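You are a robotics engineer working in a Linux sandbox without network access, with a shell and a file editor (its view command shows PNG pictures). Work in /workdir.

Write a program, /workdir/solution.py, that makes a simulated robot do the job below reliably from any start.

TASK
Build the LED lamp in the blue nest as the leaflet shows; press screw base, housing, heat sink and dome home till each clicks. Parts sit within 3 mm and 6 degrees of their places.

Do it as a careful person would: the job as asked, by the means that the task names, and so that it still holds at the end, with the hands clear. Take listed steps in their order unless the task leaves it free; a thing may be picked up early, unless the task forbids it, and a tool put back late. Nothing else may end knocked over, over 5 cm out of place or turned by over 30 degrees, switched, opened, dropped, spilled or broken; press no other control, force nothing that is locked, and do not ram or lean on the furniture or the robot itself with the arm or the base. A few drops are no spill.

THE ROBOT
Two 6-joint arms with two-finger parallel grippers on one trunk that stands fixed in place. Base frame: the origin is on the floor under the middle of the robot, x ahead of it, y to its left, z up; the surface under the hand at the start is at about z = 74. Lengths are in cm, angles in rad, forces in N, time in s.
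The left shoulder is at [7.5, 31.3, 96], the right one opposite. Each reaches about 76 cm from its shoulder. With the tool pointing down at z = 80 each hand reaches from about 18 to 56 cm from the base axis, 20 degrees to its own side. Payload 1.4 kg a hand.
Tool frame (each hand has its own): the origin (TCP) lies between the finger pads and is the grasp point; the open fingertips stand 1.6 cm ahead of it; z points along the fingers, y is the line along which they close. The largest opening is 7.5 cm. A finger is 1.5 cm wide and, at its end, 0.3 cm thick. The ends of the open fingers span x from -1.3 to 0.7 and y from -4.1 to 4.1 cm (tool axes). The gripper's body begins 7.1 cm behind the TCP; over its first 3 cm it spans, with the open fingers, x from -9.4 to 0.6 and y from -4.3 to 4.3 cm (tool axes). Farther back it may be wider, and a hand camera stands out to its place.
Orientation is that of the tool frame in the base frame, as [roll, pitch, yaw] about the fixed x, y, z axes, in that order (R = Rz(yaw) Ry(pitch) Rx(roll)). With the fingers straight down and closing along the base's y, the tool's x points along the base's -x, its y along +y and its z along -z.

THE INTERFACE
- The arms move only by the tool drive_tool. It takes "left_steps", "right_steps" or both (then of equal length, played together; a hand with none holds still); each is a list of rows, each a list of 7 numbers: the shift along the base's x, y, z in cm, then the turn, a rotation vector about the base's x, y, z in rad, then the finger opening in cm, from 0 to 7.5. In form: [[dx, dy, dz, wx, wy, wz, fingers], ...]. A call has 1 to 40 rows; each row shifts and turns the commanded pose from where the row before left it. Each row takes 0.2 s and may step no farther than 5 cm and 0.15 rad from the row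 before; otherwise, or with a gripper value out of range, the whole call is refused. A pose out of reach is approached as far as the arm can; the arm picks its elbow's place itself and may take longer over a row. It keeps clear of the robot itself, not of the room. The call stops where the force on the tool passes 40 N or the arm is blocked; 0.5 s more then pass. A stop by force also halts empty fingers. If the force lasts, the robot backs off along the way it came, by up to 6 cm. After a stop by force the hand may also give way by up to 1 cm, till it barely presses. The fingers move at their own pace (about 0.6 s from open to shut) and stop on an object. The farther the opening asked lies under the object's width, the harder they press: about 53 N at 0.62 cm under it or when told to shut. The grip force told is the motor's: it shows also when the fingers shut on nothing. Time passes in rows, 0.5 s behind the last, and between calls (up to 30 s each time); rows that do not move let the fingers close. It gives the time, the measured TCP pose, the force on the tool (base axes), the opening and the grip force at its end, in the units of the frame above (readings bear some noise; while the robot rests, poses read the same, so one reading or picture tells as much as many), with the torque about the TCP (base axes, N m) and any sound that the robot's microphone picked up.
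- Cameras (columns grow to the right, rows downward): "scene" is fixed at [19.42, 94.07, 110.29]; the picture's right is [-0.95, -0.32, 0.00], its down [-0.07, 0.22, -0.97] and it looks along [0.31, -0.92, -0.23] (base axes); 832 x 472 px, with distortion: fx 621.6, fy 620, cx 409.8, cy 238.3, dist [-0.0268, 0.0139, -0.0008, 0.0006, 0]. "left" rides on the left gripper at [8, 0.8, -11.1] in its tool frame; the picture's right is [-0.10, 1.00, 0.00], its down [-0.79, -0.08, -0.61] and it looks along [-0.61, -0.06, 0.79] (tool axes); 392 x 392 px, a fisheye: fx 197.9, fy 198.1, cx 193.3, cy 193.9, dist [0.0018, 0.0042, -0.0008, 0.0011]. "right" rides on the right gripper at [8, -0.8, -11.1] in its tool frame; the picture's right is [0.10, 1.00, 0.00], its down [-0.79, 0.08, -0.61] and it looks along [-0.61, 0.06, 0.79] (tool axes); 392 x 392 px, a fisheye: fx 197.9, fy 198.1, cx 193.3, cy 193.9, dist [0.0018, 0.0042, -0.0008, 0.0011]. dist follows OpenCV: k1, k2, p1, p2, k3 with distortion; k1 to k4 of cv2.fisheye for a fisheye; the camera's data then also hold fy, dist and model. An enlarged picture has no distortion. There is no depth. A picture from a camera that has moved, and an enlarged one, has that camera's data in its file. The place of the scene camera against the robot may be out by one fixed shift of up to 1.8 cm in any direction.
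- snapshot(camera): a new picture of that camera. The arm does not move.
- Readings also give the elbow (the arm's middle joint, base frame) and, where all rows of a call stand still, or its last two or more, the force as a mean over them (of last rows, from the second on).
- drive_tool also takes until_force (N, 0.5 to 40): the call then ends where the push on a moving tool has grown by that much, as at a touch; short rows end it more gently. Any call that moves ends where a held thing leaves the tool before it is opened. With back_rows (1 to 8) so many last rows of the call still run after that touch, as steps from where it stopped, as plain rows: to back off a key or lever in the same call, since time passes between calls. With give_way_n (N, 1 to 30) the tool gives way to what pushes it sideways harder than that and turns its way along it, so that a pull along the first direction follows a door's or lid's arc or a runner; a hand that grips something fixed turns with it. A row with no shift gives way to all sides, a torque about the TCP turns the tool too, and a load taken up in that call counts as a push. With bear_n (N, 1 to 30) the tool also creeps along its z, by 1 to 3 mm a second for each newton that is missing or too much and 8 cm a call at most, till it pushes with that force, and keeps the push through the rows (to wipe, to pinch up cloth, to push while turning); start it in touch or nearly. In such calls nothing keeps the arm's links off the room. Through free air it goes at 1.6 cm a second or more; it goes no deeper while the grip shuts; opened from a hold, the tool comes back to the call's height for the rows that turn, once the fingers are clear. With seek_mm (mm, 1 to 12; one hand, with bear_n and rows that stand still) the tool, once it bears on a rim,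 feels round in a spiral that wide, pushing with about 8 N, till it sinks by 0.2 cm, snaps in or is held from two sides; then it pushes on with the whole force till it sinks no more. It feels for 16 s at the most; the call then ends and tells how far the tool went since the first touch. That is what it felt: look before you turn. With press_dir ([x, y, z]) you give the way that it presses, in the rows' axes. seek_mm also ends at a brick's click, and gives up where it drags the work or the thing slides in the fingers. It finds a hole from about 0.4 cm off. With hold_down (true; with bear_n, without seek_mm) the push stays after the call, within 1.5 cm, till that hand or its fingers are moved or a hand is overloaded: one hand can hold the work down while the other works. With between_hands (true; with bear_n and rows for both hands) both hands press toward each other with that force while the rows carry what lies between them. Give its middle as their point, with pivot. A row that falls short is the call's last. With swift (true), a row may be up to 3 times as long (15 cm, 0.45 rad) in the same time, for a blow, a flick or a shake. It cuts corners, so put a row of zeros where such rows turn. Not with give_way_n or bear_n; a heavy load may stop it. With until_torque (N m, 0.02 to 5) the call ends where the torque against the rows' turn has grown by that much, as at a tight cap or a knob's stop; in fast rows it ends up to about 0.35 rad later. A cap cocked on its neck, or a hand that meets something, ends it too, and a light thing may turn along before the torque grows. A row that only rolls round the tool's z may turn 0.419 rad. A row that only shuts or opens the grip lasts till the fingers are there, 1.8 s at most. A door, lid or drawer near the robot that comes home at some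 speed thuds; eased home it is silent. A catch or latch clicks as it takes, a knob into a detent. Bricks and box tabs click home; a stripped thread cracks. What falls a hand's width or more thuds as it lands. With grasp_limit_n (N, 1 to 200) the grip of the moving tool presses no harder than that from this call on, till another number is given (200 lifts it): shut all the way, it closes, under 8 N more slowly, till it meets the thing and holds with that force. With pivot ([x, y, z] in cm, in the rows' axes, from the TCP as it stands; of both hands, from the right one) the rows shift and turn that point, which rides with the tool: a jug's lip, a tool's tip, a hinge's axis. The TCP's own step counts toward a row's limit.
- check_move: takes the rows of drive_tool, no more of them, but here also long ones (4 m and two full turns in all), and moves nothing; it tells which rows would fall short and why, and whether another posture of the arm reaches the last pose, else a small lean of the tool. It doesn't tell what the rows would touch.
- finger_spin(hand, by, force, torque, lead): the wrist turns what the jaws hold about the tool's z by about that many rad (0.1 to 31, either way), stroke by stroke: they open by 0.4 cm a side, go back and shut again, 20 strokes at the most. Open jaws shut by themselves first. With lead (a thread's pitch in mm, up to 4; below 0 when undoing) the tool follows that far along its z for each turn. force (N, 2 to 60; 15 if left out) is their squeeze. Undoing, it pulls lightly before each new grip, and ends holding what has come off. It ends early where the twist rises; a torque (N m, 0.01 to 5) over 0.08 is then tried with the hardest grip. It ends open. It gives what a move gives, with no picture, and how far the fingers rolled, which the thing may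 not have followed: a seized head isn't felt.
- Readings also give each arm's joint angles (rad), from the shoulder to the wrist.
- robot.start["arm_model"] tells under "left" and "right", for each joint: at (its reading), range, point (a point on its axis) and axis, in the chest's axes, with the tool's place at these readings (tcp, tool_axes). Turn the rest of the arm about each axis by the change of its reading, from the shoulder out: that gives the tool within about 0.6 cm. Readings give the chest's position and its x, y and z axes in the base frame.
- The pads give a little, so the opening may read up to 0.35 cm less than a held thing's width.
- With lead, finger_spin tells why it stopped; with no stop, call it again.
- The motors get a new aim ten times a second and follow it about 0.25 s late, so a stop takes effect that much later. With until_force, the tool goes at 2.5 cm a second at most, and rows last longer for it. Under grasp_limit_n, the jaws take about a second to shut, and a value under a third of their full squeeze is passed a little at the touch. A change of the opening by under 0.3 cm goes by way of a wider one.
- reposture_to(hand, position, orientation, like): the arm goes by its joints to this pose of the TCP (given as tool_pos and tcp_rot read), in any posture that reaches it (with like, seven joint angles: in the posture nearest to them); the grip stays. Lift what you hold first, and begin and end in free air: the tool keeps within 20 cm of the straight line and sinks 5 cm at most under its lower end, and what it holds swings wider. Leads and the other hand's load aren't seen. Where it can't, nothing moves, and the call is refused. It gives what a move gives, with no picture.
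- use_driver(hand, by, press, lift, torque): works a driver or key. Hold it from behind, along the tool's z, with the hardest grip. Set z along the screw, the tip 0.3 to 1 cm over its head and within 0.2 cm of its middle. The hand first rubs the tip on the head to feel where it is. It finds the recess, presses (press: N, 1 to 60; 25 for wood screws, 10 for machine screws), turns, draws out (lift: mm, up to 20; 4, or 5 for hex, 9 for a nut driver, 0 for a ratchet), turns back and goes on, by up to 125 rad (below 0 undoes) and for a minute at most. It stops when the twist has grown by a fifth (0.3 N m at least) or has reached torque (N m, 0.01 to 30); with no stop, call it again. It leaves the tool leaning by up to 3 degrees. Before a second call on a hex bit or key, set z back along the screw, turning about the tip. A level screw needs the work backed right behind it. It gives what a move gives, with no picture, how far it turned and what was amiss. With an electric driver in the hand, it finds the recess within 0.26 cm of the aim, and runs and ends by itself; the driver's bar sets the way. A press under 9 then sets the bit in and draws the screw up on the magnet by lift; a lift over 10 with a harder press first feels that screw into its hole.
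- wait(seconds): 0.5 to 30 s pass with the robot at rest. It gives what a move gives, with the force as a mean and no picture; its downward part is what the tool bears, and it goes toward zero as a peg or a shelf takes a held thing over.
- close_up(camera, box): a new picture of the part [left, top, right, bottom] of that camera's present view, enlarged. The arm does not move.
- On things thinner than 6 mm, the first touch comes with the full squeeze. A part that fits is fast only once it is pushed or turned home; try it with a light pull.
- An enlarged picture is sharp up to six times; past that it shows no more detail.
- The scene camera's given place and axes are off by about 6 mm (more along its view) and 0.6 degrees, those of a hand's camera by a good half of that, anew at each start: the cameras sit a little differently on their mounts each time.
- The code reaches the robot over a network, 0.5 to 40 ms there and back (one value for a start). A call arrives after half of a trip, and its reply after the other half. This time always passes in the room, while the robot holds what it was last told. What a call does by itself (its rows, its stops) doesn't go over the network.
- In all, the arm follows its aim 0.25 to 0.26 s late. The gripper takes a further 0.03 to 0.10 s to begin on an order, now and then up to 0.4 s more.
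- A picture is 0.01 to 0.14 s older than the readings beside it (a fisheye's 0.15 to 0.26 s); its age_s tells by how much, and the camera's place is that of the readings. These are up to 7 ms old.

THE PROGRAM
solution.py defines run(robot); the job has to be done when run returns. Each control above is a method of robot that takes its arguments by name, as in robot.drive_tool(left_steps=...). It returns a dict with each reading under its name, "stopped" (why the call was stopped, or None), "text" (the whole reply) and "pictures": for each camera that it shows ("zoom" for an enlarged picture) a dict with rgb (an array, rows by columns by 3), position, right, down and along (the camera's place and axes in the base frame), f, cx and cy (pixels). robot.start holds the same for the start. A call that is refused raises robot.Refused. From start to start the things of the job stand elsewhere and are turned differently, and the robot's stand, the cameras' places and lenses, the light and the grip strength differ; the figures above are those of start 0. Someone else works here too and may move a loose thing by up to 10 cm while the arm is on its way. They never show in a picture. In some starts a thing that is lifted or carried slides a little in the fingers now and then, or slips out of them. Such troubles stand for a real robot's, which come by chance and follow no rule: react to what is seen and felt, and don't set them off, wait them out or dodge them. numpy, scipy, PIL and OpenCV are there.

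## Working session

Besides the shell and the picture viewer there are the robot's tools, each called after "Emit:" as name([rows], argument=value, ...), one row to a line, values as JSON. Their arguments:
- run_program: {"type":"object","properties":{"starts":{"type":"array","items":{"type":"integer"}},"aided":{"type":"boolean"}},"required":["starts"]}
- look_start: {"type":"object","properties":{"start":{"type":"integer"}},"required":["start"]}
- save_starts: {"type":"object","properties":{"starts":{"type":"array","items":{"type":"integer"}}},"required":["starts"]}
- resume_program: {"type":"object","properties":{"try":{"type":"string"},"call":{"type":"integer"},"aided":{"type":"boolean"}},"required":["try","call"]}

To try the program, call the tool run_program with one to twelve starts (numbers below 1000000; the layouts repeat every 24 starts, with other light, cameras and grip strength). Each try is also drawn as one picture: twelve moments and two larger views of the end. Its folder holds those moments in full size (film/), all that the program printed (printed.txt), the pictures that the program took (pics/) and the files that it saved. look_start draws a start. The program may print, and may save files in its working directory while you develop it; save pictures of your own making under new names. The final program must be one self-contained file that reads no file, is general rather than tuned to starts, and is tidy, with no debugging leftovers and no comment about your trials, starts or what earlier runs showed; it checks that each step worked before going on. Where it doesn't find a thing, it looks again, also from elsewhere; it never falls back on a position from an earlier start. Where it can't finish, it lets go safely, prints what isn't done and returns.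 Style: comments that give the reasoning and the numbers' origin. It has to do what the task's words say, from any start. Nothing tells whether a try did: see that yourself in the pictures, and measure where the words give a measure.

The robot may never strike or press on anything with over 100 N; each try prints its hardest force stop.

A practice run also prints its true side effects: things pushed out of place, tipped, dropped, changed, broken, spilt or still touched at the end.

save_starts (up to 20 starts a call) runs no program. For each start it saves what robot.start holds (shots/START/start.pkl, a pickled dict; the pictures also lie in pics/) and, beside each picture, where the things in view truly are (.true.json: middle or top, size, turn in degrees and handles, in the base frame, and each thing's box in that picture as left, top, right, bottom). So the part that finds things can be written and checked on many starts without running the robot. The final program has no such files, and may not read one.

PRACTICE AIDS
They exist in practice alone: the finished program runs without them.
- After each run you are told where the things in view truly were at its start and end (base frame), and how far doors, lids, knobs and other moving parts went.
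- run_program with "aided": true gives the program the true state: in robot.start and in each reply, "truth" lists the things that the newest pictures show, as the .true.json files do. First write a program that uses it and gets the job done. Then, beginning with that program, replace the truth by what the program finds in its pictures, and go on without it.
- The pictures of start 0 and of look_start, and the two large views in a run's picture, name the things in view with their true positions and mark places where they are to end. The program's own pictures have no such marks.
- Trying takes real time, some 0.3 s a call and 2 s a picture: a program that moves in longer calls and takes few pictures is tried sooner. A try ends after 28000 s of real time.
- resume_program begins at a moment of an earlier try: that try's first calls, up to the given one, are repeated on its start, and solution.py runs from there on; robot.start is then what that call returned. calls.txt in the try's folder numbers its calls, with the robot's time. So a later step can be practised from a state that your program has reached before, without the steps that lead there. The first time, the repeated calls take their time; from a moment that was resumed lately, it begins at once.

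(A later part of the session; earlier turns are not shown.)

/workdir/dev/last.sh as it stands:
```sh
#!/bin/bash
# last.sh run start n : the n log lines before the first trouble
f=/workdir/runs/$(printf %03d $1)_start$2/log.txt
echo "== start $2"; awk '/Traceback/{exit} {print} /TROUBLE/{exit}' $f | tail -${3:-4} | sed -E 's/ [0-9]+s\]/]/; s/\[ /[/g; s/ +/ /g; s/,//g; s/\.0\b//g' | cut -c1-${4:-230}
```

```bash
cd /workdir/dev; sed -n 421,900p src/5_job.py
```

```text
        self.where[part] = arm.tool @ held
        self.sight_nest(arm, 0.6)
        return held

    def insert(self, arm, part, held):
        """Lower a part into its seat, a look after each step. Tells whether it came home."""
        steering, catches = Steering(arm), 0
        self.listen()
        for attempt in range(70):
            self.check_grip(arm, part, held)
            held = self.measure(arm, part, held)
            offset = self.offset(part)
            aside, height = np.linalg.norm(offset[:2, 3] - self.way_in(part)), offset[2, 3]
            gap, pushed = height - part.entry, -arm.lead[2]
            if (self.listen(part) and height < 0.25) if part.clicks else height < 0.15:
                return True
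            # The catches take 2 to 4 N; from about 11 N on the lamp tips in the nest.
            if pushed > (2.2 if part.clicks and height < 0.3 else 1.2):
                catches += 1
                if catches > 1 and gap < -0.3:  # it will stay there for a new grip
                    return False
                arm.relax(lift=0.6)
                steering = Steering(arm)
                continue
            if gap < -0.2:
                goal = max(height - 0.6, -0.25 if part.clicks else 0.03)
            elif gap < 0.45 and aside < (0.11 if gap > 0.1 else 0.15):
                goal = height - 0.3
            else:
                goal = min(height, part.entry + max(0.25, 2 * aside, 0.35 * gap))
            steering.toward(self.tool_for(arm, part, goal), pace=0.25)
        raise Trouble(f"the {part.name} does not go in")

    def listen(self, part=None):
        """Whether this part has clicked since the last time. Notes catches that let go."""
        sounds, self.sounds[:] = list(self.sounds), []
        for sound in sounds:
            if sound == "snap":
                self.loose.discard(part)
            elif sound == "pop":
                # The nest's catch is by far the weakest: 1 N against the lamp's side undoes it.
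                self.loose.add(part if part and BASE in self.loose else BASE)
        return "snap" in sounds

    def release(self, arm, part):
        arm.relax()
        arm.set_fingers(arm.opening + 1.6, rows=5)
        arm.go(raised(arm.tool, part.height - part.tips + 2.0), 0.8)
        arm.set_fingers(7.5)
        self.listen(part)

    def watch(self, arm, part):
        """See a part that rests on the lamp with both cameras."""
        self.measure(arm, part, inverse(arm.tool) @ self.where[part], 0.4)

    def sits_right(self, arm, part):
        self.sight_nest(arm, 0.8)
        self.watch(arm, part)
        offset = self.offset(part)
        # A little inside the task's 3 mm and 6 degrees, for what the cameras may be out.
        return (np.linalg.norm(offset[:3, 3]) < 0.25 and part not in self.loose
                and np.linalg.norm(turn_vector(offset[:3, :3])) < np.radians(5))

    def add(self, part):
        """Fetch a part and seat it. Where it does not sit right, grip it anew and go on."""
        arm, held, end = self.pick(part)
        held = self.carry(arm, part, held, end)
        for attempt in range(4):
            if attempt:
                grip = inverse(upright(self.where[part])) @ arm.tool
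                grip = grip_on(part, heading(grip) + np.pi, np.pi - lean(grip))
                held = self.take(arm, part, grip, self.watch)
            home = self.insert(arm, part, held)
            self.release(arm, part)
            if self.sits_right(arm, part) and (home or not part.clicks):
                break
        else:
            raise Trouble(f"the {part.name} does not sit right")
        if part.clicks:
            self.where[part] = self.seat_of(part)
        self.done.append(part)

    def press_base(self, height):
        """Click the base home under the lamp. Its catch answers only to a push on the base itself,
        so two shut hands pinch it, at this height between nest and housing, and bear down."""
        def fingertips_at(arm, radius, level):
            axes = turn((-0.85 * arm.sign, 0, 0)) @ tool_axes(0, 0)
            tip = self.where[NEST][:3, 3] + (0, arm.sign * radius, level)
            return pose(tip - axes @ (0.05, 0, 1.55), axes)

        for arm in self.arms:
            self.park(arm)
        for arm in self.arms:
            self.travel(arm, fingertips_at(arm, 9, 12))
            if not self.sight_nest(arm, 3.0):
                raise Trouble("the nest is not to be seen")
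            arm.set_fingers(0)
            arm.go(fingertips_at(arm, 5, 6.5))
            steering = Steering(arm)
            for radius in (3.5, 2.5, 2.0, 1.75, *[1.6] * 6):  # they touch at 1.5
                goal = fingertips_at(arm, radius, height + 0.5 * (radius - 1.6))
                if not self.sight_nest(arm, 1.0):
                    raise Trouble("the nest is not to be seen")
                if radius == 1.6 and np.abs(difference(goal, arm.tool)).max() < 0.12:
                    break
                steering.toward(goal)
        for attempt in range(16):
            slack = [arm for arm in self.arms if -arm.sign * arm.lead[1] < 0.9]  # under 3 N, they slide
            for arm in slack or self.arms:
                arm.step(np.array([0, -0.2 * arm.sign, 0, 0, 0, 0] if slack else [0, 0, -0.25, 0, 0, 0]))
            if self.listen(BASE) or all(arm.lead[2] < -1.2 for arm in self.arms):
                break
        for arm in self.arms:
            arm.relax()
        for arm in self.arms:
            arm.go(fingertips_at(arm, 4, 5), 0.5)
            arm.go(fingertips_at(arm, 9, 12))
            arm.set_fingers(7.5)
        self.listen()

    def build(self):
        for arm in self.arms:
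            self.calibrate_mount(arm)
        self.survey(PARTS)
        for part in PARTS:
            for attempt in range(3):
                try:
                    self.add(part)
                    break
                except Trouble as trouble:
                    if "not where" not in str(trouble):
                        raise
        for height in (4.05, 3.85, 4.25):
            if BASE in self.loose:
                self.press_base(height)
        for arm in self.arms:
            self.park(arm)


def run(robot):
    Job(robot).build()
```

Emit:
run_program(starts=[24,26,28,29,30,31,32,33,34,35], aided=true)

```text
start 24: the program ran to its end; ended at 116 s after 129 calls; force stops 0; side effects: none; picture: runs/023_start24/film.png
truly, at the start (base frame, cm): driver sleeve middle [56.1, 6.1, 76.2], turned -142.0 degrees; driver board middle [52.2, 27.2, 77.7], turned -110.0 degrees; diode board middle [53.9, 32.1, 76.3], turned -110.0 degrees; screw base middle [32.2, 14.1, 75.3], turned 134.0 degrees; lamp housing middle [46.1, 13.4, 76.1], turned 85.0 degrees; heat sink middle [37.6, -4.6, 75.0], turned -111.0 degrees; diffuser dome middle [44.8, -16.3, 75.9], turned -89.0 degrees; parts holder middle [52.2, 27.2, 75.0], turned -110.0 degrees
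truly, at the end (base frame, cm): driver sleeve middle [56.1, 6.1, 76.2], turned -142.0 degrees; driver board middle [52.2, 27.2, 77.7], turned -110.0 degrees; diode board middle [53.9, 32.1, 76.3], turned -110.0 degrees; screw base middle [51.0, 5.0, 77.4], turned 135.0 degrees; lamp housing middle [51.0, 5.0, 80.0], turned 79.0 degrees; heat sink middle [37.6, -4.6, 75.0], turned -111.0 degrees; diffuser dome middle [44.8, -16.3, 75.9], turned -89.0 degrees; parts holder middle [52.2, 27.2, 75.0], turned -110.0 degrees; leaflet middle [75.1, 10.3, 87.3], turned -105.0 degrees
[124] TROUBLE no way to reach the driver sleeve
lamp.Trouble: no way to reach the driver sleeve
real 160s cpu 13s done 2 loose ['screw base']

start 26: the program ran to its end; ended at 506 s after 517 calls; force stops 0; side effects: none; picture: runs/023_start26/film.png
truly, at the start (base frame, cm): driver sleeve middle [58.6, 6.5, 76.2], turned 54.0 degrees; driver board middle [49.7, 23.1, 77.7], turned -98.0 degrees; diode board middle [50.4, 28.2, 76.3], turned -98.0 degrees; screw base middle [40.1, -7.2, 75.3], turned 163.0 degrees; lamp housing middle [46.1, -15.8, 76.1], turned 50.0 degrees; heat sink middle [31.4, -3.4, 75.0], turned 56.0 degrees; diffuser dome middle [37.8, 8.3, 75.9], turned -123.0 degrees
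truly, at the end (base frame, cm): driver sleeve middle [46.0, 0.0, 81.0], turned 81.0 degrees; driver board middle [46.0, 0.0, 81.7], turned -99.0 degrees; diode board middle [45.9, 0.0, 84.1], turned -94.0 degrees; screw base middle [46.0, 0.0, 77.3], turned 166.0 degrees; lamp housing middle [46.0, 0.0, 79.9], turned 64.0 degrees; heat sink middle [46.0, 0.0, 82.5], turned 46.0 degrees; diffuser dome middle [46.0, 0.0, 84.8], turned -127.0 degrees; parts holder middle [49.7, 23.1, 75.0], turned -98.0 degrees
real 606s cpu 41s done 7 loose []

start 28: the program ran to its end; ended at 209 s after 223 calls; force stops 0; side effects: none; picture: runs/023_start28/film.png
truly, at the start (base frame, cm): driver sleeve middle [52.2, -5.6, 76.2], turned -127.0 degrees; driver board middle [45.6, 32.3, 77.7], turned -101.0 degrees; diode board middle [46.6, 37.4, 76.3], turned -101.0 degrees; screw base middle [64.2, 6.4, 75.3], turned -175.0 degrees; lamp housing middle [40.6, 12.1, 76.1], turned 91.0 degrees; heat sink middle [38.6, -13.6, 75.0], turned 59.0 degrees; diffuser dome middle [57.7, 6.1, 75.9], turned 18.0 degrees; parts holder middle [45.6, 32.3, 75.0], turned -101.0 degrees
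truly, at the end (base frame, cm): driver sleeve middle [49.5, 7.8, 80.2], turned -65.0 degrees; driver board middle [45.6, 32.3, 77.7], turned -101.0 degrees; diode board middle [46.6, 37.4, 76.3], turned -101.0 degrees; screw base middle [51.0, 10.1, 77.4], turned 170.0 degrees; lamp housing middle [50.2, 8.7, 79.5], turned 109.0 degrees; heat sink middle [38.6, -13.6, 75.0], turned 59.0 degrees; diffuser dome middle [57.7, 6.1, 75.9], turned 18.0 degrees; parts holder middle [45.6, 32.3, 75.0], turned -101.0 degrees; leaflet middle [79.6, 7.1, 87.3], turned -88.0 degrees
[218] TROUBLE the driver sleeve is not to be seen in the hand
lamp.Trouble: the driver sleeve is not to be seen in the hand
real 256s cpu 19s done 2 loose ['screw base']

start 29: the program ran to its end; ended at 504 s after 513 calls; force stops 0; side effects: none; picture: runs/023_start29/film.png
truly, at the start (base frame, cm): driver sleeve middle [57.8, 4.6, 76.2], turned 119.0 degrees; driver board middle [49.2, 25.3, 77.7], turned -99.0 degrees; diode board middle [50.1, 30.5, 76.3], turned -99.0 degrees; screw base middle [31.0, 2.5, 75.3], turned 7.0 degrees; lamp housing middle [46.6, -9.8, 76.1], turned 3.0 degrees; heat sink middle [30.4, -8.6, 75.0], turned 0.0 degrees; diffuser dome middle [34.4, 9.5, 75.9], turned 63.0 degrees; parts holder middle [49.2, 25.3, 75.0], turned -99.0 degrees
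truly, at the end (base frame, cm): driver sleeve middle [46.0, 4.9, 81.0], turned 85.0 degrees; driver board middle [46.0, 5.0, 81.7], turned 85.0 degrees; diode board middle [46.0, 5.0, 84.1], turned -96.0 degrees; screw base middle [46.0, 5.0, 77.3], turned 17.0 degrees; lamp housing middle [46.0, 5.0, 79.9], turned 14.0 degrees; heat sink middle [46.0, 5.0, 82.5], turned -6.0 degrees; diffuser dome middle [46.0, 5.0, 84.8], turned 62.0 degrees; parts holder middle [49.3, 25.3, 75.0], turned -100.0 degrees
real 603s cpu 41s done 7 loose []

start 30: the program ran to its end; ended at 521 s after 521 calls; force stops 0; side effects: none; picture: runs/023_start30/film.png
truly, at the start (base frame, cm): driver sleeve middle [48.7, -17.2, 76.2], turned 99.0 degrees; driver board middle [38.4, 24.4, 77.7], turned -63.0 degrees; diode board middle [36.1, 29.0, 76.3], turned -63.0 degrees; screw base middle [54.0, 1.4, 75.3], turned -164.0 degrees; lamp housing middle [62.9, 16.5, 76.1], turned 38.0 degrees; heat sink middle [38.0, 8.3, 75.0], turned -52.0 degrees; diffuser dome middle [62.1, -1.7, 75.9], turned -120.0 degrees; parts holder middle [38.4, 24.4, 75.0], turned -63.0 degrees
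truly, at the end (base frame, cm): driver sleeve middle [51.0, 10.0, 81.0], turned 94.0 degrees; driver board middle [50.9, 9.9, 81.7], turned -86.0 degrees; diode board middle [50.9, 10.0, 84.1], turned -86.0 degrees; screw base middle [51.0, 10.0, 77.3], turned -143.0 degrees; lamp housing middle [51.0, 10.0, 79.9], turned 31.0 degrees; heat sink middle [51.0, 10.0, 82.5], turned -37.0 degrees; diffuser dome middle [51.0, 10.0, 84.8], turned -101.0 degrees; parts holder middle [38.4, 24.4, 75.0], turned -63.0 degrees
[216] TROUBLE the driver board is not where it was seen
real 607s cpu 43s done 7 loose []

start 31: the program ran to its end; ended at 285 s after 293 calls; force stops 0; side effects: led sleeve is still touched; picture: runs/023_start31/film.png
truly, at the start (base frame, cm): driver sleeve middle [39.8, 11.0, 76.2], turned -155.0 degrees; driver board middle [54.0, 19.7, 77.7], turned -118.0 degrees; diode board middle [56.4, 24.3, 76.3], turned -118.0 degrees; screw base middle [54.2, -20.7, 75.3], turned -148.0 degrees; lamp housing middle [40.1, -24.2, 76.1], turned -67.0 degrees; heat sink middle [46.2, -13.0, 75.0], turned -129.0 degrees; diffuser dome middle [30.8, 2.6, 75.9], turned -105.0 degrees
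truly, at the end (base frame, cm): driver sleeve middle [45.7, -0.1, 84.1], turned -91.0 degrees; driver board middle [45.7, 0.0, 81.7], turned 88.0 degrees; diode board middle [56.4, 24.3, 76.3], turned -118.0 degrees; screw base middle [46.0, 0.0, 77.3], turned -124.0 degrees; lamp housing middle [46.0, 0.0, 79.9], turned -39.0 degrees; heat sink middle [46.2, -13.0, 75.0], turned -129.0 degrees; diffuser dome middle [30.8, 2.6, 75.9], turned -105.0 degrees; parts holder middle [53.9, 19.7, 75.0], turned -118.0 degrees; leaflet middle [73.0, 3.4, 87.3], turned -91.0 degrees
[288] TROUBLE the driver board is not to be seen in the hand
lamp.Trouble: the driver board is not to be seen in the hand
real 366s cpu 26s done 3 loose ['screw base']

start 32: the program ran to its end; ended at 281 s after 287 calls; force stops 0; side effects: led sleeve is still touched; picture: runs/023_start32/film.png
truly, at the start (base frame, cm): driver sleeve middle [55.2, 3.8, 76.2], turned -13.0 degrees; driver board middle [49.0, 24.4, 77.7], turned -90.0 degrees; diode board middle [49.0, 29.6, 76.3], turned -90.0 degrees; screw base middle [56.4, 24.3, 75.3], turned 88.0 degrees; lamp housing middle [34.6, -8.5, 76.1], turned 50.0 degrees; heat sink middle [54.0, -17.3, 75.0], turned -99.0 degrees; diffuser dome middle [47.6, -8.5, 75.9], turned 100.0 degrees; parts holder middle [49.0, 24.4, 75.0], turned -90.0 degrees
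truly, at the end (base frame, cm): driver sleeve middle [45.6, 5.3, 84.3], turned -110.0 degrees; driver board middle [45.7, 5.3, 81.8], turned -109.0 degrees; diode board middle [49.0, 29.6, 76.3], turned -90.0 degrees; screw base middle [46.0, 5.0, 77.4], turned 61.0 degrees; lamp housing middle [46.0, 5.0, 80.0], turned 56.0 degrees; heat sink middle [54.0, -17.3, 75.0], turned -99.0 degrees; diffuser dome middle [47.6, -8.5, 75.9], turned 100.0 degrees; parts holder middle [49.0, 24.4, 75.0], turned -90.0 degrees; leaflet middle [76.9, 6.0, 87.3], turned -77.0 degrees
[18] TROUBLE the screw base is not where it was seen
[282] TROUBLE the driver board is not to be seen in the hand
lamp.Trouble: the driver board is not to be seen in the hand
real 353s cpu 29s done 3 loose ['screw base']

start 33: the program ran to its end; ended at 529 s after 525 calls; force stops 0; side effects: none; picture: runs/023_start33/film.png
truly, at the start (base frame, cm): driver sleeve middle [39.5, -11.9, 76.2], turned 34.0 degrees; driver board middle [40.2, 6.4, 77.7], turned -107.0 degrees; diode board middle [41.8, 11.4, 76.3], turned -107.0 degrees; screw base middle [32.1, -10.9, 75.3], turned 55.0 degrees; lamp housing middle [56.1, 9.2, 76.1], turned -43.0 degrees; heat sink middle [49.9, -20.7, 75.0], turned -103.0 degrees; diffuser dome middle [51.2, -38.0, 75.9], turned 152.0 degrees; parts holder middle [40.2, 6.4, 75.0], turned -107.0 degrees
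truly, at the end (base frame, cm): driver sleeve middle [51.0, -5.0, 81.0], turned 87.0 degrees; driver board middle [51.0, -5.0, 81.7], turned -94.0 degrees; diode board middle [51.0, -4.9, 84.1], turned -93.0 degrees; screw base middle [51.0, -5.0, 77.3], turned 44.0 degrees; lamp housing middle [51.0, -5.0, 79.9], turned -60.0 degrees; heat sink middle [51.0, -5.0, 82.5], turned -91.0 degrees; diffuser dome middle [51.0, -5.0, 84.8], turned -173.0 degrees; parts holder middle [40.2, 6.4, 75.0], turned -107.0 degrees
real 616s cpu 40s done 7 loose []

start 34: the program ran to its end; ended at 562 s after 564 calls; force stops 0; side effects: none; picture: runs/023_start34/film.png
truly, at the start (base frame, cm): driver sleeve middle [45.5, -9.9, 76.2], turned 47.0 degrees; driver board middle [43.7, 21.7, 77.7], turned -119.0 degrees; diode board middle [46.2, 26.3, 76.3], turned -119.0 degrees; screw base middle [63.1, 7.5, 75.3], turned -155.0 degrees; lamp housing middle [63.2, -1.8, 76.1], turned 23.0 degrees; heat sink middle [34.4, -18.7, 75.0], turned -59.0 degrees; diffuser dome middle [44.3, -17.4, 75.9], turned 97.0 degrees; parts holder middle [43.7, 21.7, 75.0], turned -119.0 degrees
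truly, at the end (base frame, cm): driver sleeve middle [51.0, 0.0, 81.0], turned 94.0 degrees; driver board middle [51.0, 0.1, 81.7], turned 94.0 degrees; diode board middle [51.1, 0.1, 84.1], turned -86.0 degrees; screw base middle [51.0, 0.0, 77.3], turned -164.0 degrees; lamp housing middle [51.0, 0.0, 79.9], turned 33.0 degrees; heat sink middle [51.0, 0.0, 82.5], turned -45.0 degrees; diffuser dome middle [51.0, 0.0, 84.8], turned 116.0 degrees; parts holder middle [43.7, 21.7, 75.0], turned -119.0 degrees
real 665s cpu 43s done 7 loose []

start 35: the program ran to its end; ended at 270 s after 274 calls; force stops 0; side effects: led sleeve is still touched; picture: runs/023_start35/film.png
truly, at the start (base frame, cm): driver sleeve middle [53.2, -33.8, 76.2], turned -72.0 degrees; driver board middle [35.1, 15.6, 77.7], turned -57.0 degrees; diode board middle [32.2, 19.9, 76.3], turned -57.0 degrees; screw base middle [31.0, -16.4, 75.3], turned -35.0 degrees; lamp housing middle [54.1, -25.9, 76.1], turned 111.0 degrees; heat sink middle [53.2, 6.9, 75.0], turned 127.0 degrees; diffuser dome middle [54.8, -11.8, 75.9], turned -88.0 degrees; parts holder middle [35.1, 15.6, 75.0], turned -57.0 degrees
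truly, at the end (base frame, cm): driver sleeve middle [46.1, -5.1, 84.3], turned -88.0 degrees; driver board middle [46.0, -5.0, 81.7], turned -89.0 degrees; diode board middle [32.2, 19.9, 76.3], turned -57.0 degrees; screw base middle [46.0, -5.0, 77.3], turned -53.0 degrees; lamp housing middle [46.0, -5.0, 79.9], turned 139.0 degrees; heat sink middle [53.2, 6.9, 75.0], turned 127.0 degrees; diffuser dome middle [54.8, -11.8, 75.9], turned -88.0 degrees; parts holder middle [35.1, 15.6, 75.0], turned -57.0 degrees; leaflet middle [75.9, -3.2, 87.3], turned -92.0 degrees
[269] TROUBLE the driver board is not to be seen in the hand
lamp.Trouble: the driver board is not to be seen in the hand
real 341s cpu 25s done 3 loose []
```

```bash
cd /workdir/dev; cat src/3_arm.py; cat debug.py
```

```text
# ---------------------------------------------------------------- the arms


class Trouble(Exception):
    """A step did not work out; it may be tried again."""


def tool_axes(yaw, tilt):
    """Fingers down, then tipped forward by tilt, then turned to face along yaw."""
    return turn(yaw * UP) @ turn((0, -tilt, 0)) @ np.diag([-1.0, 1.0, -1.0])


def beyond(step, shift, angle):
    """What of a step lies outside these bounds."""
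    bounds = np.repeat([shift, angle], 3)
    return step - np.clip(step, -bounds, bounds)


class Arm:
    """One arm: its kinematics, its commanded pose, and how far its readings are out."""

    def __init__(self, robot, side, readings, sounds):
        self.robot, self.side, self.readings, self.sounds = robot, side, readings, sounds
        self.sign = 1 if side == "left" else -1
        model = robot.start["arm_model"][side]
        chest = pose(readings["chest position"], np.array(readings["chest axes"]).T)
        self.real = real = np.linalg.norm(model["axis"], axis=1) > 0.5  # the model lists one joint too many
        self.zero, self.limits = np.array(model["at"])[real], np.array(model["range"])[real]
        self.pivots = apply(chest, model["point"])[real]
        self.hinges = unit(np.array(model["axis"])[real] @ chest[:3, :3].T)
        axes = Rotation.from_matrix(np.array(model["tool_axes"]).T).as_matrix()
        self.tool_at_zero = chest @ pose(model["tcp"], axes)
        self.lens = View(robot.start["pictures"][side])
        self.mount = inverse(self.read) @ self.lens.read
        self.drift = np.zeros(6)  # from the pose that is read to the true one
        self.aim = self.read
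        self.fingers = min(self.opening, 7.5)

    @property
    def read(self):
        axes = Rotation.from_euler("xyz", self.readings[self.side + "_tcp_rot"]).as_matrix()
        return pose(self.readings[self.side + "_tool_pos"], axes)

    @property
    def tool(self):
        return moved(self.read, self.drift)

    @property
    def camera(self):
        return self.tool @ self.mount

    @property
    def opening(self):
        return float(self.readings[self.side + "_opening"])

    @property
    def force(self):
        return np.array(self.readings[self.side + "_contact_force"], float)

    @property
    def lead(self):
        """How far the command lies beyond the tool: each cm presses with about 4 N."""
        return difference(self.aim, self.read)

    def hand(self):
        return Node(self.tool, hand_solids(self.opening), show=False)

    def camera_is_at(self, T):
        self.drift = difference(T @ inverse(self.mount), self.read)

    def bearing(self, place):
        return np.arctan2(*(place - self.pivots[0])[1::-1])

    def stretch(self, place):
        return np.linalg.norm((place - self.pivots[0])[:2])

    def _forward(self, angles):
        T, hinges, pivots = np.eye(4), [], []
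        for hinge, pivot, angle in zip(self.hinges, self.pivots, angles - self.zero):
            hinges.append(T[:3, :3] @ hinge)
            pivots.append(apply(T, pivot))
            R = turn(hinge * angle)
            T = T @ pose(pivot - R @ pivot, R)
        T = T @ self.tool_at_zero
        return T, np.c_[np.cross(hinges, T[:3, 3] - pivots), hinges].T

    def jacobian(self):
        return self._forward(np.array(self.readings[self.side + "_joint angles"])[self.real])[1]

    def reaches(self, T, margin=0.1):
        """Whether the tool gets to this pose with margin rad to spare in every joint."""
        goal = moved(T, -self.drift)
        low, high = self.limits[:, 0] + margin, self.limits[:, 1] - margin
        low[2] += 0.2 + 2 * margin  # a nearly straight elbow leaves no reach for corrections
        angles = np.array([-self.sign * self.bearing(T[:3, 3]), 0.6, 1.6, 0.5, 1.57, 0])
        scale = np.array([1, 1, 1, 20, 20, 20])  # a turn counts as at the hand's length
        for _ in range(30):
            now, jacobian = self._forward(angles)
            error, jacobian = difference(goal, now) * scale, jacobian * scale[:, None]
            if np.linalg.norm(error) < 0.02:
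                return True
            step = np.linalg.solve(jacobian.T @ jacobian + np.eye(6), jacobian.T @ error)
            angles = np.clip(angles + step * min(1, 0.5 / np.abs(step).max()), low, high)
        return False

    def _call(self, control, **arguments):
        reply = getattr(self.robot, control)(**arguments)
        self.sounds.extend(str(reply.get("heard") or "").replace(",", " ").split())
        return reply

    def drive(self, rows, **options):
        """Play rows of a step and a finger opening; gives the robot's reply."""
        steps = [[float(value) for value in row] for row in rows]
        reply = self._call("drive_tool", **{self.side + "_steps": steps}, **options)
        self.readings.update(reply)
        self.fingers = steps[-1][6]
        for row in steps:
            self.aim = moved(self.aim, np.array(row[:6]))
        if reply["stopped"]:  # the robot then takes up its command where it stands
            self.aim = self.read
        time.sleep(0.25)  # pictures are this much older than the readings
        return reply

    def step(self, step, pace=2.5, **options):
        """Shift and turn the command, by pace cm a row, easing in and out of long moves."""
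        length = max(np.linalg.norm(step[:3]) / pace, np.linalg.norm(step[3:]) / 0.12)
        shares = np.ones(int(np.clip(np.ceil(length), 1, 36)))
        if length > 1 and pace > 1:
            shares = np.r_[0.25, 0.6, shares[1:], 0.6, 0.25]
        return self.drive([np.r_[step * s, self.fingers] for s in shares / shares.sum()], **options)

    def go(self, T, pace=2.5):
        """Move straight through free air to a true pose."""
        reply = self.step(difference(moved(T, -self.drift), self.aim), pace)
        if reply["stopped"]:
            raise Trouble(f"the {self.side} arm was stopped: {reply['stopped']}")
        if np.linalg.norm(self.lead[:3]) > 1.2:  # more than friction explains
            self.aim = self.read

    def relax(self, lift=0.0):
        """Take the command back to the tool, so that nothing springs away when it comes free."""
        self.step(beyond(-self.lead, 0.15, 0.01) + np.r_[lift * UP, 0, 0, 0], 0.5)

    def set_fingers(self, opening, rows=3, **options):
        widths = np.linspace(self.opening, min(opening, 7.5), rows + 1)[1:]
        return self.drive([np.r_[np.zeros(6), np.clip(w, 0, 7.5)] for w in widths], **options)

    def snapshot(self):
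        return View(self._call("snapshot", camera=self.side)["pictures"][self.side])

    def close_up(self, points):
        """A close-up that holds these points, enlarged no more than the six times that are sharp."""
        seen = apply(inverse(self.camera), points)
        pixels = np.clip(self.lens.pixels(seen), 0, self.lens.size)
        low, high = pixels.min(axis=0), pixels.max(axis=0)
        # A close-up is flat, so away from the lens's axis a smaller box fills it.
        least = self.lens.size / 12 * max(unit(seen.mean(axis=0))[2], 0.5)
        half = np.maximum((high - low) / 2, least)
        middle = np.clip((low + high) / 2, half, self.lens.size - half)
        box = [int(round(v)) for v in np.r_[middle - half, middle + half]]
        return View(self._call("close_up", camera=self.side, box=box)["pictures"]["zoom"])


class Steering:
    """Turns a seen error into a step that also takes up the joints' friction and play."""

    # Half of each joint's dead band, measured with the cameras against the nest.
    SLACK = np.array([5.5, 7.0, 2.0, 1.0, 3.0, 3.0]) / 1000

    def __init__(self, arm):
        self.arm = arm
        self.lead = difference(arm.aim, arm.tool)
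        self.taken = np.linalg.solve(arm.jacobian(), arm.lead)

    def toward(self, goal, pace=0.5):
        """Take one step toward this true pose of the tool."""
        jacobian, lead = self.arm.jacobian(), difference(self.arm.aim, self.arm.tool)
        self.taken = np.clip(self.taken + np.linalg.solve(jacobian, lead - self.lead), -self.SLACK, self.SLACK)
        self.lead = lead
        error = difference(goal, self.arm.tool)
        turns = np.linalg.solve(jacobian, error)
        # The wrist moves in jerks of 0.01 rad, so smaller turns are left undone.
        turns[3:] *= np.abs(turns[3:]) > 0.012
        turns[:3] = np.linalg.solve(jacobian[:3, :3], error[:3] - jacobian[:3, 3:] @ turns[3:])
        turns[:3] *= np.abs(turns[:3]) > 0.0005  # a quarter of a millimetre at the tool
        turns[2] -= np.clip(0.4 * turns[2], -0.001, 0.001)  # the elbow overshoots small steps
        way = np.sign(turns)
        turns += way * np.maximum(0.9 * self.SLACK - way * self.taken, 0)
        # Friction alone takes up to 0.5 cm sideways; more would only wind up against a wall.
        wound = beyond(self.arm.lead, 0.5, 0.05) * (1, 1, 0, 1, 1, 1)
        self.arm.step(jacobian @ turns - wound, pace)
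"""Practice wrapper: logs what lamp.py does to log.txt and its fits to fits.pkl."""
import lamp, pickle, time, traceback, copy, numpy as np, functools, os
from lamp import *
np.set_printoptions(precision=2,suppress=True,linewidth=200,floatmode='fixed')
class S: n=0; truth={}; t0=time.time(); job=None; depth=0; nfit=0; t=0; out=None; fits=None; npic=0
def log(*a):
    print(f'[{S.n} {S.t:.0f}s]',*a,file=S.out,flush=True)
def deg(x): return np.degrees(x)
def ps(T): return f'{T[:3,3]} lean{deg(T[:2,2])} yaw{deg(heading(T)):.1f}'
def tr(k):
    t=S.truth.get(k.name)
    return f"TRUE {t['centre'][:2]} z{t['foot_top_z'][0]} tilt{t['tilt']} yaw{t['yaw']}" if t else ''
class Proxy:
    def __init__(s,r): s.r=r; s.start=r.start; s.Refused=r.Refused; s.note(r.start)
    def note(s,rep):
        for t in rep.get('truth') or []: S.truth[t['name']]=t
        S.t=rep.get('t',S.t)
        for p in (rep.get('pictures') or {}).values():
            S.npic+=1; p['id']=S.npic
            cv2.imwrite(f'v/{S.npic}.jpg',np.asarray(p['rgb'])[:,:,::-1],[cv2.IMWRITE_JPEG_QUALITY,95,cv2.IMWRITE_JPEG_SAMPLING_FACTOR,cv2.IMWRITE_JPEG_SAMPLING_FACTOR_444])
    def __getattr__(s,n):
        def f(**kw):
            rep=getattr(s.r,n)(**kw); S.n+=1; s.note(rep)
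            if n not in('close_up','snapshot'):
                ex=[l for l in rep['text'].split('\n') if not l.startswith(('t:','left','right','chest'))]
                if ex or rep['stopped']: log('REPLY',n,rep['stopped'],ex,[k for k in rep if not k.startswith(('t','left','right','chest','pict','stopped'))])
            return rep
        return f
def wrap(obj,name,after=None,before=None):
    if not hasattr(obj,name): return
    f=getattr(obj,name)
    @functools.wraps(f)
    def g(*a,**k):
        try:
            if before: before(*a)
        except Exception as e: log('LOGGER',name,repr(e))
        r=f(*a,**k)
        try:
            if after: after(r,*a)
        except Exception as e: log('LOGGER',name,repr(e))
        return r
    setattr(obj,name,g)
def light(v):
    w=copy.copy(v); w.rgb=None; w.__dict__.pop('fields',None); return w
def install():
    def vinit(r,v,p): v.id=p.get('id')
    wrap(View,'__init__',vinit)
    def afit(r,shots,things,*a,**k):
        S.nfit+=1; pickle.dump((S.nfit,S.n,[(light(v),c) for v,c in shots],things,a,dict(S.truth)),S.fits); S.fits.flush()
        S.q=' '.join(f'{t.quality:.2f}' for t in things if t.show)
    wrap(lamp,'fit',afit)
    J=Job
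    wrap(Trouble,'__init__',lambda r,s,*a:(log('TROUBLE',*a),print(f'[{S.n}] TROUBLE',*a)))
    wrap(J,'calibrate_mount',lambda r,j,a:log('mount',a.side,r,a.mount[:3,3],f'f{S.nfit}',S.q))
    wrap(J,'sight_nest',lambda r,j,a,*x:log('sight_nest',a.side,r,a.drift[:3],deg(a.drift[3:]),f'f{S.nfit}',S.q))
    wrap(J,'find_nest',lambda r,j,a,*x:log('find_nest',a.side,r,a.drift[:3],deg(a.drift[3:]),ps(j.where[NEST]) if r else '',f'f{S.nfit}',S.q))
    S.rec=[]
    wrap(lamp,'recognise',lambda r,k,*a,**kw:S.rec.append(f'{k.name.split()[0][:3]}{k.name.split()[-1][:2]}:{r[0]:.2f}/{r[1][2,3]:.1f}'))
    wrap(J,'identify',lambda r,j,a,s,*x:log('identify',s[:2],f'{r[0]:.2f}',r[1].name,r[2][:3,3],tr(r[1]) if r[0]>.5 else '',f'f{S.nfit}',*S.rec),lambda *a:S.rec.clear())
    wrap(J,'find_holder',lambda r,j,a,*x:log('holder',S.rec[-1],ps(j.where[HOLDER]) if HOLDER in j.where else None,tr(HOLDER),f'f{S.nfit}'))
    wrap(J,'sight_part',lambda r,j,a,p,*x:log('sight',S.rec[-1],r is not None,ps(j.where[p]),'tool',a.tool[:3,3],tr(p),f'f{S.nfit}'))
    def arib(r,v,c,s,h):
        b=RIB_TURNS[r.argmax()]; riv=r[np.abs(wrapped(RIB_TURNS-b,np.pi))>.25].max(); d=unit(c[:3,3]-s[:3,3]-4.4*UP)
        log(f'ribs v{v.id} yaw {deg(wrapped(b+heading(s),np.pi)):.0f} ev {r.max():.2f} rival {riv:.2f} elev {deg(np.arcsin(d[2])):.0f}',tr(SLEEVE))
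        with open('ribs.pkl','ab') as f: pickle.dump((light(v),c,s,h,S.truth.get('driver sleeve')),f)
    wrap(lamp,'rib_evidence',arib)
    wrap(J,'plan',lambda r,j,p,*x:log('PLAN',p.name,r[0].side,f'yaw {deg(wrapped(heading(j.where[p]@r[1])+np.pi)):.0f} tilt {180-deg(lean(r[1])):.0f} endyaw {deg(wrapped(heading(j.seat_of(p)@spun(r[2])@r[1])+np.pi)):.0f}'))
    def ames(r,j,a,p,*x,**k):
        o=j.offset(p); B=turn(a.bearing(a.tool[:3,3])*UP); d=(j.where[p]-j.seat_of(p))[:3,3]
        log('meas',(j.seat_of(p)[:3,:3]@(o[:3,3]*(1,1,0))@B)[:2],f'h{o[2,3]:.2f}','rot',deg(turn_vector(o[:3,:3])).round(1).tolist(),'lead',(a.aim-a.read)[:3,3]@B,'F',(a.force@B).round(0).tolist(),'held',r[:3,3],f'o{a.opening:.2f}',f'L{deg(lean(j.where[BASE])):.1f}',f'f{S.nfit}',S.q,tr(p))
    wrap(J,'measure',ames)
    wrap(J,'pick',lambda r,j,p:log('PICKED',p.name,r[0].opening,r[0].readings[r[0].side+'_finger_force']))
    wrap(J,'release',None,lambda j,a,p,*x:log('RELEASE',p.name))
    def ains(r,j,a,p,*x):
        o=j.offset(p); m=f'INSPECT {p.name} {r} off{o[:3,3]} rot{deg(turn_vector(o[:3,:3]))} {ps(inverse(j.where[NEST])@j.where[p])} {tr(p)}'
        log(m)
        with open('state.pkl','ab') as f: pickle.dump((S.n,p.name,{k.name:v for k,v in j.where.items()},[(x.mount,x.drift,x.aim,x.fingers) for x in j.arms]),f)
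    wrap(J,'sits_right',ains)
    wrap(J,'press_base',lambda r,j,h:log('PRESSED',h,[k.name for k in j.loose]),lambda j,h:log('PRESS',h))
    wrap(J,'take',lambda r,j,a,p,g,l:log('TOOK',p.name,difference(a.tool,upright(j.where[p])@g)[:3],a.opening))
    wrap(J,'reach_round',lambda r,j,a,p,g,l:log('ROUND',p.name,difference(a.tool,upright(j.where[p])@g)[:3]))
    wrap(J,'__init__',lambda r,j,*a:setattr(S,'job',j))
def run(robot,mode):
    os.makedirs('v',exist_ok=True); cv2.setNumThreads(1)
    S.out=open('log.txt','w'); S.fits=open('fits.pkl','wb'); install(); S.t0=time.time(); c0=time.process_time()
    pickle.dump(dict(robot.start),open('start.pkl','wb')); P=Proxy(robot)
    try:
        if mode=='full': lamp.run(P)
        else:
            import exps; getattr(exps,mode)(P)
    except Exception:
        log(traceback.format_exc()); print(traceback.format_exc().strip().split('\n')[-1][:200])
        for c in ('scene','left','right'): P.snapshot(camera=c)
        P.wait(seconds=3); P.snapshot(camera='scene'); log('END',S.truth)
    print(f'real {time.time()-S.t0:.0f}s cpu {time.process_time()-c0:.0f}s done {len(S.job.done) if S.job else 0} loose {[k.name for k in S.job.loose] if S.job else 0}')
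```

```bash
cd /workdir/dev; python3 summ.py 023; ./last.sh 023 31 22 | cut -c1-260
```

```text
24 bas 6/8; hou 7/9P off0.12; <124 T>
26 bas 6/13; hou 7/12P; sle 9/9; boa 9/13 off0.15; sin 5/13; dio 6/9; dom 8/12 off0.13; press
28 bas 11x2/10; hou 6/10P; <218 T>
29 bas 7/9; hou 6/10P; sle 10/9; boa 11x2/15 off0.13; sin 5/13; dio 8/10; dom 7/8 off0.15; press
30 bas 8/8; hou 14x3/7P; sle 14/10; <216 T>; boa 6/14 off0.14; sin 6/10; dio 5/7 off0.16; dom 7/11 off0.11; press
31 bas 11/9; hou 7/12P; sle 8/9; <288 T>
32 <18 T>; bas 7/11; hou 5/10P off0.15; sle 13/8 off0.14; <282 T>
33 bas 5/10; hou 8x2/11P; sle 11/11 off0.11; boa 8/17; sin 7/8; dio 4/8; dom 8/10 off0.12; press
34 bas 12x2/10; hou 6/11P off0.12; sle 10/9 off0.12; boa 7/22 off0.12 jump0.30; sin 7/12; dio 7/9; dom 8/10 off0.17 rot3; press
35 bas 5/13; hou 9/8; sle 9x2/9; <269 T>
== start 31awk: fatal: cannot open file `/workdir/runs/019_start31/log.txt' for reading: No such file or directory
```

```bash
cd /workdir/dev; cat src/2_shapes.py
```

```text
# ---------------------------------------------------------------- the things of the job
# All sizes were measured in close-ups. A thing's origin is the middle of its foot.

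TABLE = 74.0
WORK_AREA = ((18, 72), (-52, 52))  # x and y: from the robot's stand to the end of its reach


def is_green(rgb):
    r, g, b = np.moveaxis(rgb, -1, 0)
    return (g > 1.2 * r + 22) & (g > 0.95 * b)


def is_blue(rgb):
    r, g, b = np.moveaxis(rgb, -1, 0)
    return (b > 1.2 * r + 8) & (b > 1.08 * g)


def is_yellow(rgb):
    r, g, b = np.moveaxis(rgb, -1, 0)
    return (r > 1.25 * b + 25) & (g > 1.1 * b + 15)


def is_black(rgb):
    return rgb.max(axis=-1) < 75


def is_pale(rgb):
    return (rgb.min(axis=-1) > 85) & ~is_green(rgb) & ~is_blue(rgb)


def is_metal(rgb):
    return (rgb[..., 0] > 55) & ~is_green(rgb) & ~is_blue(rgb)


def is_hollow(rgb):
    return is_green(rgb) | is_black(rgb)


@dataclass(eq=False)
class Kind:
    """A thing's shape and looks, and for a part, how it is held and where it goes."""

    name: str
    solids: list
    radius: float
    height: float
    marks: list = ()  # (points, colour test, share of the points that must pass)
    keyed: bool = False  # whether its turn about its own axis shows in its outline
    widths: tuple = ()  # between the fingers: across its y and, if that differs, across its x
    tips: float = 0.0  # height of the fingertips on it: clear of what it goes into
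    squeeze: float = 40.0
    on: "Kind" = None  # the thing that it goes on or into
    seat: float = 0.0  # its height over the nest's foot when it is home
    entry: float = 0.0  # how far above its seat it first can touch
    clicks: bool = False

    def width(self, grip):
        return self.widths[-1 if abs(grip[0, 1]) > 0.7 else 0]

    def bounds(self, margin=0.0):
        r = self.radius + margin
        return np.vstack([ring(r, -margin / 2), ring(r, self.height + margin / 2)])


NEST = Kind(
    "nest",
    [Slab((-5.47, -3.94, -0.06), (5.47, 3.94, 0.81), 0.12),
     Lathe([(2.4, 0.81, 1), (2.4, 3.4, 1), (1.55, 3.4, 1), (1.35, 3.19, 1), (1.35, 2, 0), (0, 2, 0)]),
     *(Lathe([(0.41, 0.81, 1), (0.41, 0.93, 0), (0.295, 1.04, 1), (0, 1.04, 0)], (x, y, 0), False, 12)
       for x in (-4.545, 4.545) for y in (-3.02, 3.02))],
    radius=6.7, height=3.4, keyed=True, marks=[(ring(2.0, 3.4), is_blue, 0.6)])

BASE = Kind(
    "screw base",
    [Lathe([(1.3, 0.7, 0), (1.3, 2.6, 1), (1.17, 2.6, 1), (1.17, 0.7, 0), (0, 0.7, 0)])],
    radius=1.3, height=2.6,
    # Green around it tells it from the like rings in the housing and on the holder.
    marks=[(ring(1.235, 2.6), is_metal, 0.6), (ring(1.75, 2.6), is_green, 0.2)],
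    widths=(2.6,), tips=1.75, on=NEST, seat=2.0, entry=1.0, clicks=True)

HOUSING = Kind(
    "lamp housing",
    [Lathe([(0, 0.07, 0), (1.12, 0.07, 1), (1.12, 0.8, 0), (1.44, 0.8, 1), (1.775, 1.69, 0),
            (2.7, 3.14, 1), (2.7, 4.2, 1), (2.505, 4.2, 1), (2.505, 3.14, 0), (1.35, 1.2, 0),
            (1.35, 2.18, 1), (1.22, 2.18, 1), (1.22, 1, 0), (0, 1, 0)])],
    radius=2.7, height=4.2, marks=[(ring(2.6, 4.2), is_pale, 0.7), (ring(1.9, 4.2), is_metal, 0.7)],
    widths=(5.4,), tips=2.75, on=BASE, seat=3.8, entry=0.8, clicks=True)

SLEEVE = Kind(
    "driver sleeve",
    [Lathe([(0.9, 0, 0), (0.97, 0, 0), (1.04, 0.04, 1), (1.04, 4.3, 0), (0.99, 4.4, 1),
            (0.895, 4.4, 1), (0.895, 0, 0)])],
    radius=1.05, height=4.4, marks=[(ring(0.8, 4.4), is_black, 0.6)],
    widths=(2.1,), tips=3.2, squeeze=25.0, on=HOUSING, seat=4.8, entry=1.2)

BOARD = Kind(
    "driver board",
    [Block((-0.75, -0.08, 0), (0.75, 0.08, 4.25)), Block((-0.4, -0.08, 4.25), (0.4, 0.08, 5.8)),
     Block((-0.375, -0.52, 1.4), (0.375, 0.52, 2.25)),
     *(Lathe([(0, 2.72, 0), (0.25, 2.72, 1), (0.25, 3.76, 1), (0, 3.76, 0)], (0, y, 0), count=12)
       for y in (-0.35, 0.35))],
    radius=0.8, height=5.8, keyed=True, marks=[(ring(0.35, 1.85), is_yellow, 0.2)],
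    widths=(0.16,), tips=4.65, squeeze=25.0, on=SLEEVE, seat=4.8, entry=4.4)

SINK = Kind(
    "heat sink",
    [Lathe([(1.1, 0.2, 1), (1.3, 0, 0), (2.33, 0, 0), (2.45, 0.12, 1), (2.45, 0.5, 0), (2.7, 0.5, 1),
            (2.7, 1.4, 1), (2.357, 1.4, 1), (2.357, 1.875, 1), (2.243, 2, 1), (1.1, 2, 1),
            (1.1, 0.2, 0)])],
    radius=2.7, height=2.0, marks=[(ring(1.7, 2), is_metal, 0.7), (ring(0.6, 2), is_hollow, 0.6)],
    widths=(5.4,), tips=0.68, on=HOUSING, seat=7.5, entry=1.7, clicks=True)

DIODES = Kind(
    "diode board",
    [Lathe([(0, 0, 0), (2.05, 0, 1), (2.05, 0.16, 1), (0, 0.16, 0)]),
     Block((-0.8, -0.585, 0.16), (0.8, 0.585, 1.055)),
     Block((-0.45, -0.13, 1.055), (0.45, 0.13, 1.056), spacing=0.1)],
    radius=2.05, height=1.06, keyed=True, marks=[(ring(1.6, 0.22, 60), is_yellow, 0.12)],
    widths=(1.17, 1.6), tips=0.35, squeeze=25.0, on=BOARD, seat=9.5, entry=1.1)

DOME = Kind(
    "diffuser dome",
    [Lathe([(0, 0, 0), (2.75, 0, 1),
            *((2.75 * np.cos(a), 1.02 + 2.73 * np.sin(a), 0) for a in np.linspace(0, np.pi / 2, 25))])],
    radius=2.75, height=3.75,
    marks=[(np.vstack([ring(0.6, 3.6), ring(1.6, 3.2)]), is_pale, 0.9)],
    widths=(5.5,), tips=0.3, on=SINK, seat=8.9, entry=0.6, clicks=True)

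HOLDER = Kind(
    "parts holder",
    [Slab((-8.5, -3.2, 0), (8.5, 3.2, 0.8), 0.2), Block((-1.24, -0.62, 0.8), (1.24, 0.62, 2.0)),
     Lathe([(2.0, 0.8, 1), (2.0, 2.0, 1), (1.55, 2.0, 1), (1.39, 1.83, 1), (1.39, 0.8, 0)], (5.38, 0, 0))],
    radius=9.0, height=2.0, keyed=True,
    marks=[([(x, y, 0.8) for x in range(-7, 8, 2) for y in (-2.6, 2.6)], is_pale, 0.6),
           ([(x, y, 0.4) for x in range(-7, 8, 2) for y in (-4.2, 4.2)], is_green, 0.35)])
ON_HOLDER = {BOARD: pose((0, 0, 0.8)), DIODES: pose((-5.2, 0, 1.8))}

PARTS = (BASE, HOUSING, SLEEVE, BOARD, SINK, DIODES, DOME)  # steps 2 to 8 of the leaflet

# Two pairs of ribs in the sleeve guide the driver board along the sleeve's x.
# Their tops slope in toward the slot.
RIBS = [Hull([(i * x, j * y, z) for x in (0.55, 0.9)
              for y, z in ((0.13, 0), (0.13, 3.95), (0.33, 4.3), (0.33, 0))])
        for i in (-1, 1) for j in (-1, 1)]

# A finger in the tool frame, with y counted from its pad: cross-sections as
# (z, least x, greatest x, thickness), and its outline as the hand's camera sees it.
FINGER = ((1.6, -0.6, 0.7, 0.3), (-1.35, -3.4, 0.7, 0.8), (-5.2, -9.4, 0.7, 3.0))
FINGER_OUTLINE = ((0.7, 1.55, -3.3), (0.7, 0.77, -1.25), (0.7, 0.29, 1.5), (0.62, 0.0, 1.55),
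                  (-0.42, 0.0, 1.55), (-1.55, 0.0, 0.42))
PAD = np.array([-0.05, 0.0, 0.9])  # the middle of the pads' last 1.4 cm


def finger_corners(opening, side, sections=FINGER, margin=0.0):
    return np.array([(x, side * (opening / 2 + y), z + margin) for z, least, most, thick in sections
                     for x in (least - margin, most + margin) for y in (-margin, thick + margin)])


def hand_solids(opening):
    """What the gripper hides, with a margin that keeps its own edges out of a fit."""
    return [Hull(finger_corners(opening, side, FINGER[i:i + 2], 0.07))
            for side in (-1, 1) for i in (0, 1)] + [Block((-9.4, -5, -20), (1, 5, -5.1), show=False)]


def hand_points(opening):
    """Points all over the fingers and the camera, to check the room round a grip."""
    fingers = np.array([finger_corners(opening, side).reshape(3, 4, 3) for side in (-1, 1)])
    share = np.linspace(0, 1, 5)[:, None, None, None, None]
    rails = fingers[:, :-1] + share * np.diff(fingers, axis=1)
    between = (rails[..., :2, :] + rails[..., 2:, :]) / 2
    camera = [(8.5 + x, y, -11.6 + z) for x, z in ((2.3, 0), (-2.3, 0), (0, 2.3), (0, -2.3))
              for y in (-2.4, 0, 2.4)]
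    return np.vstack([rails.reshape(-1, 3), between.reshape(-1, 3), camera])
```

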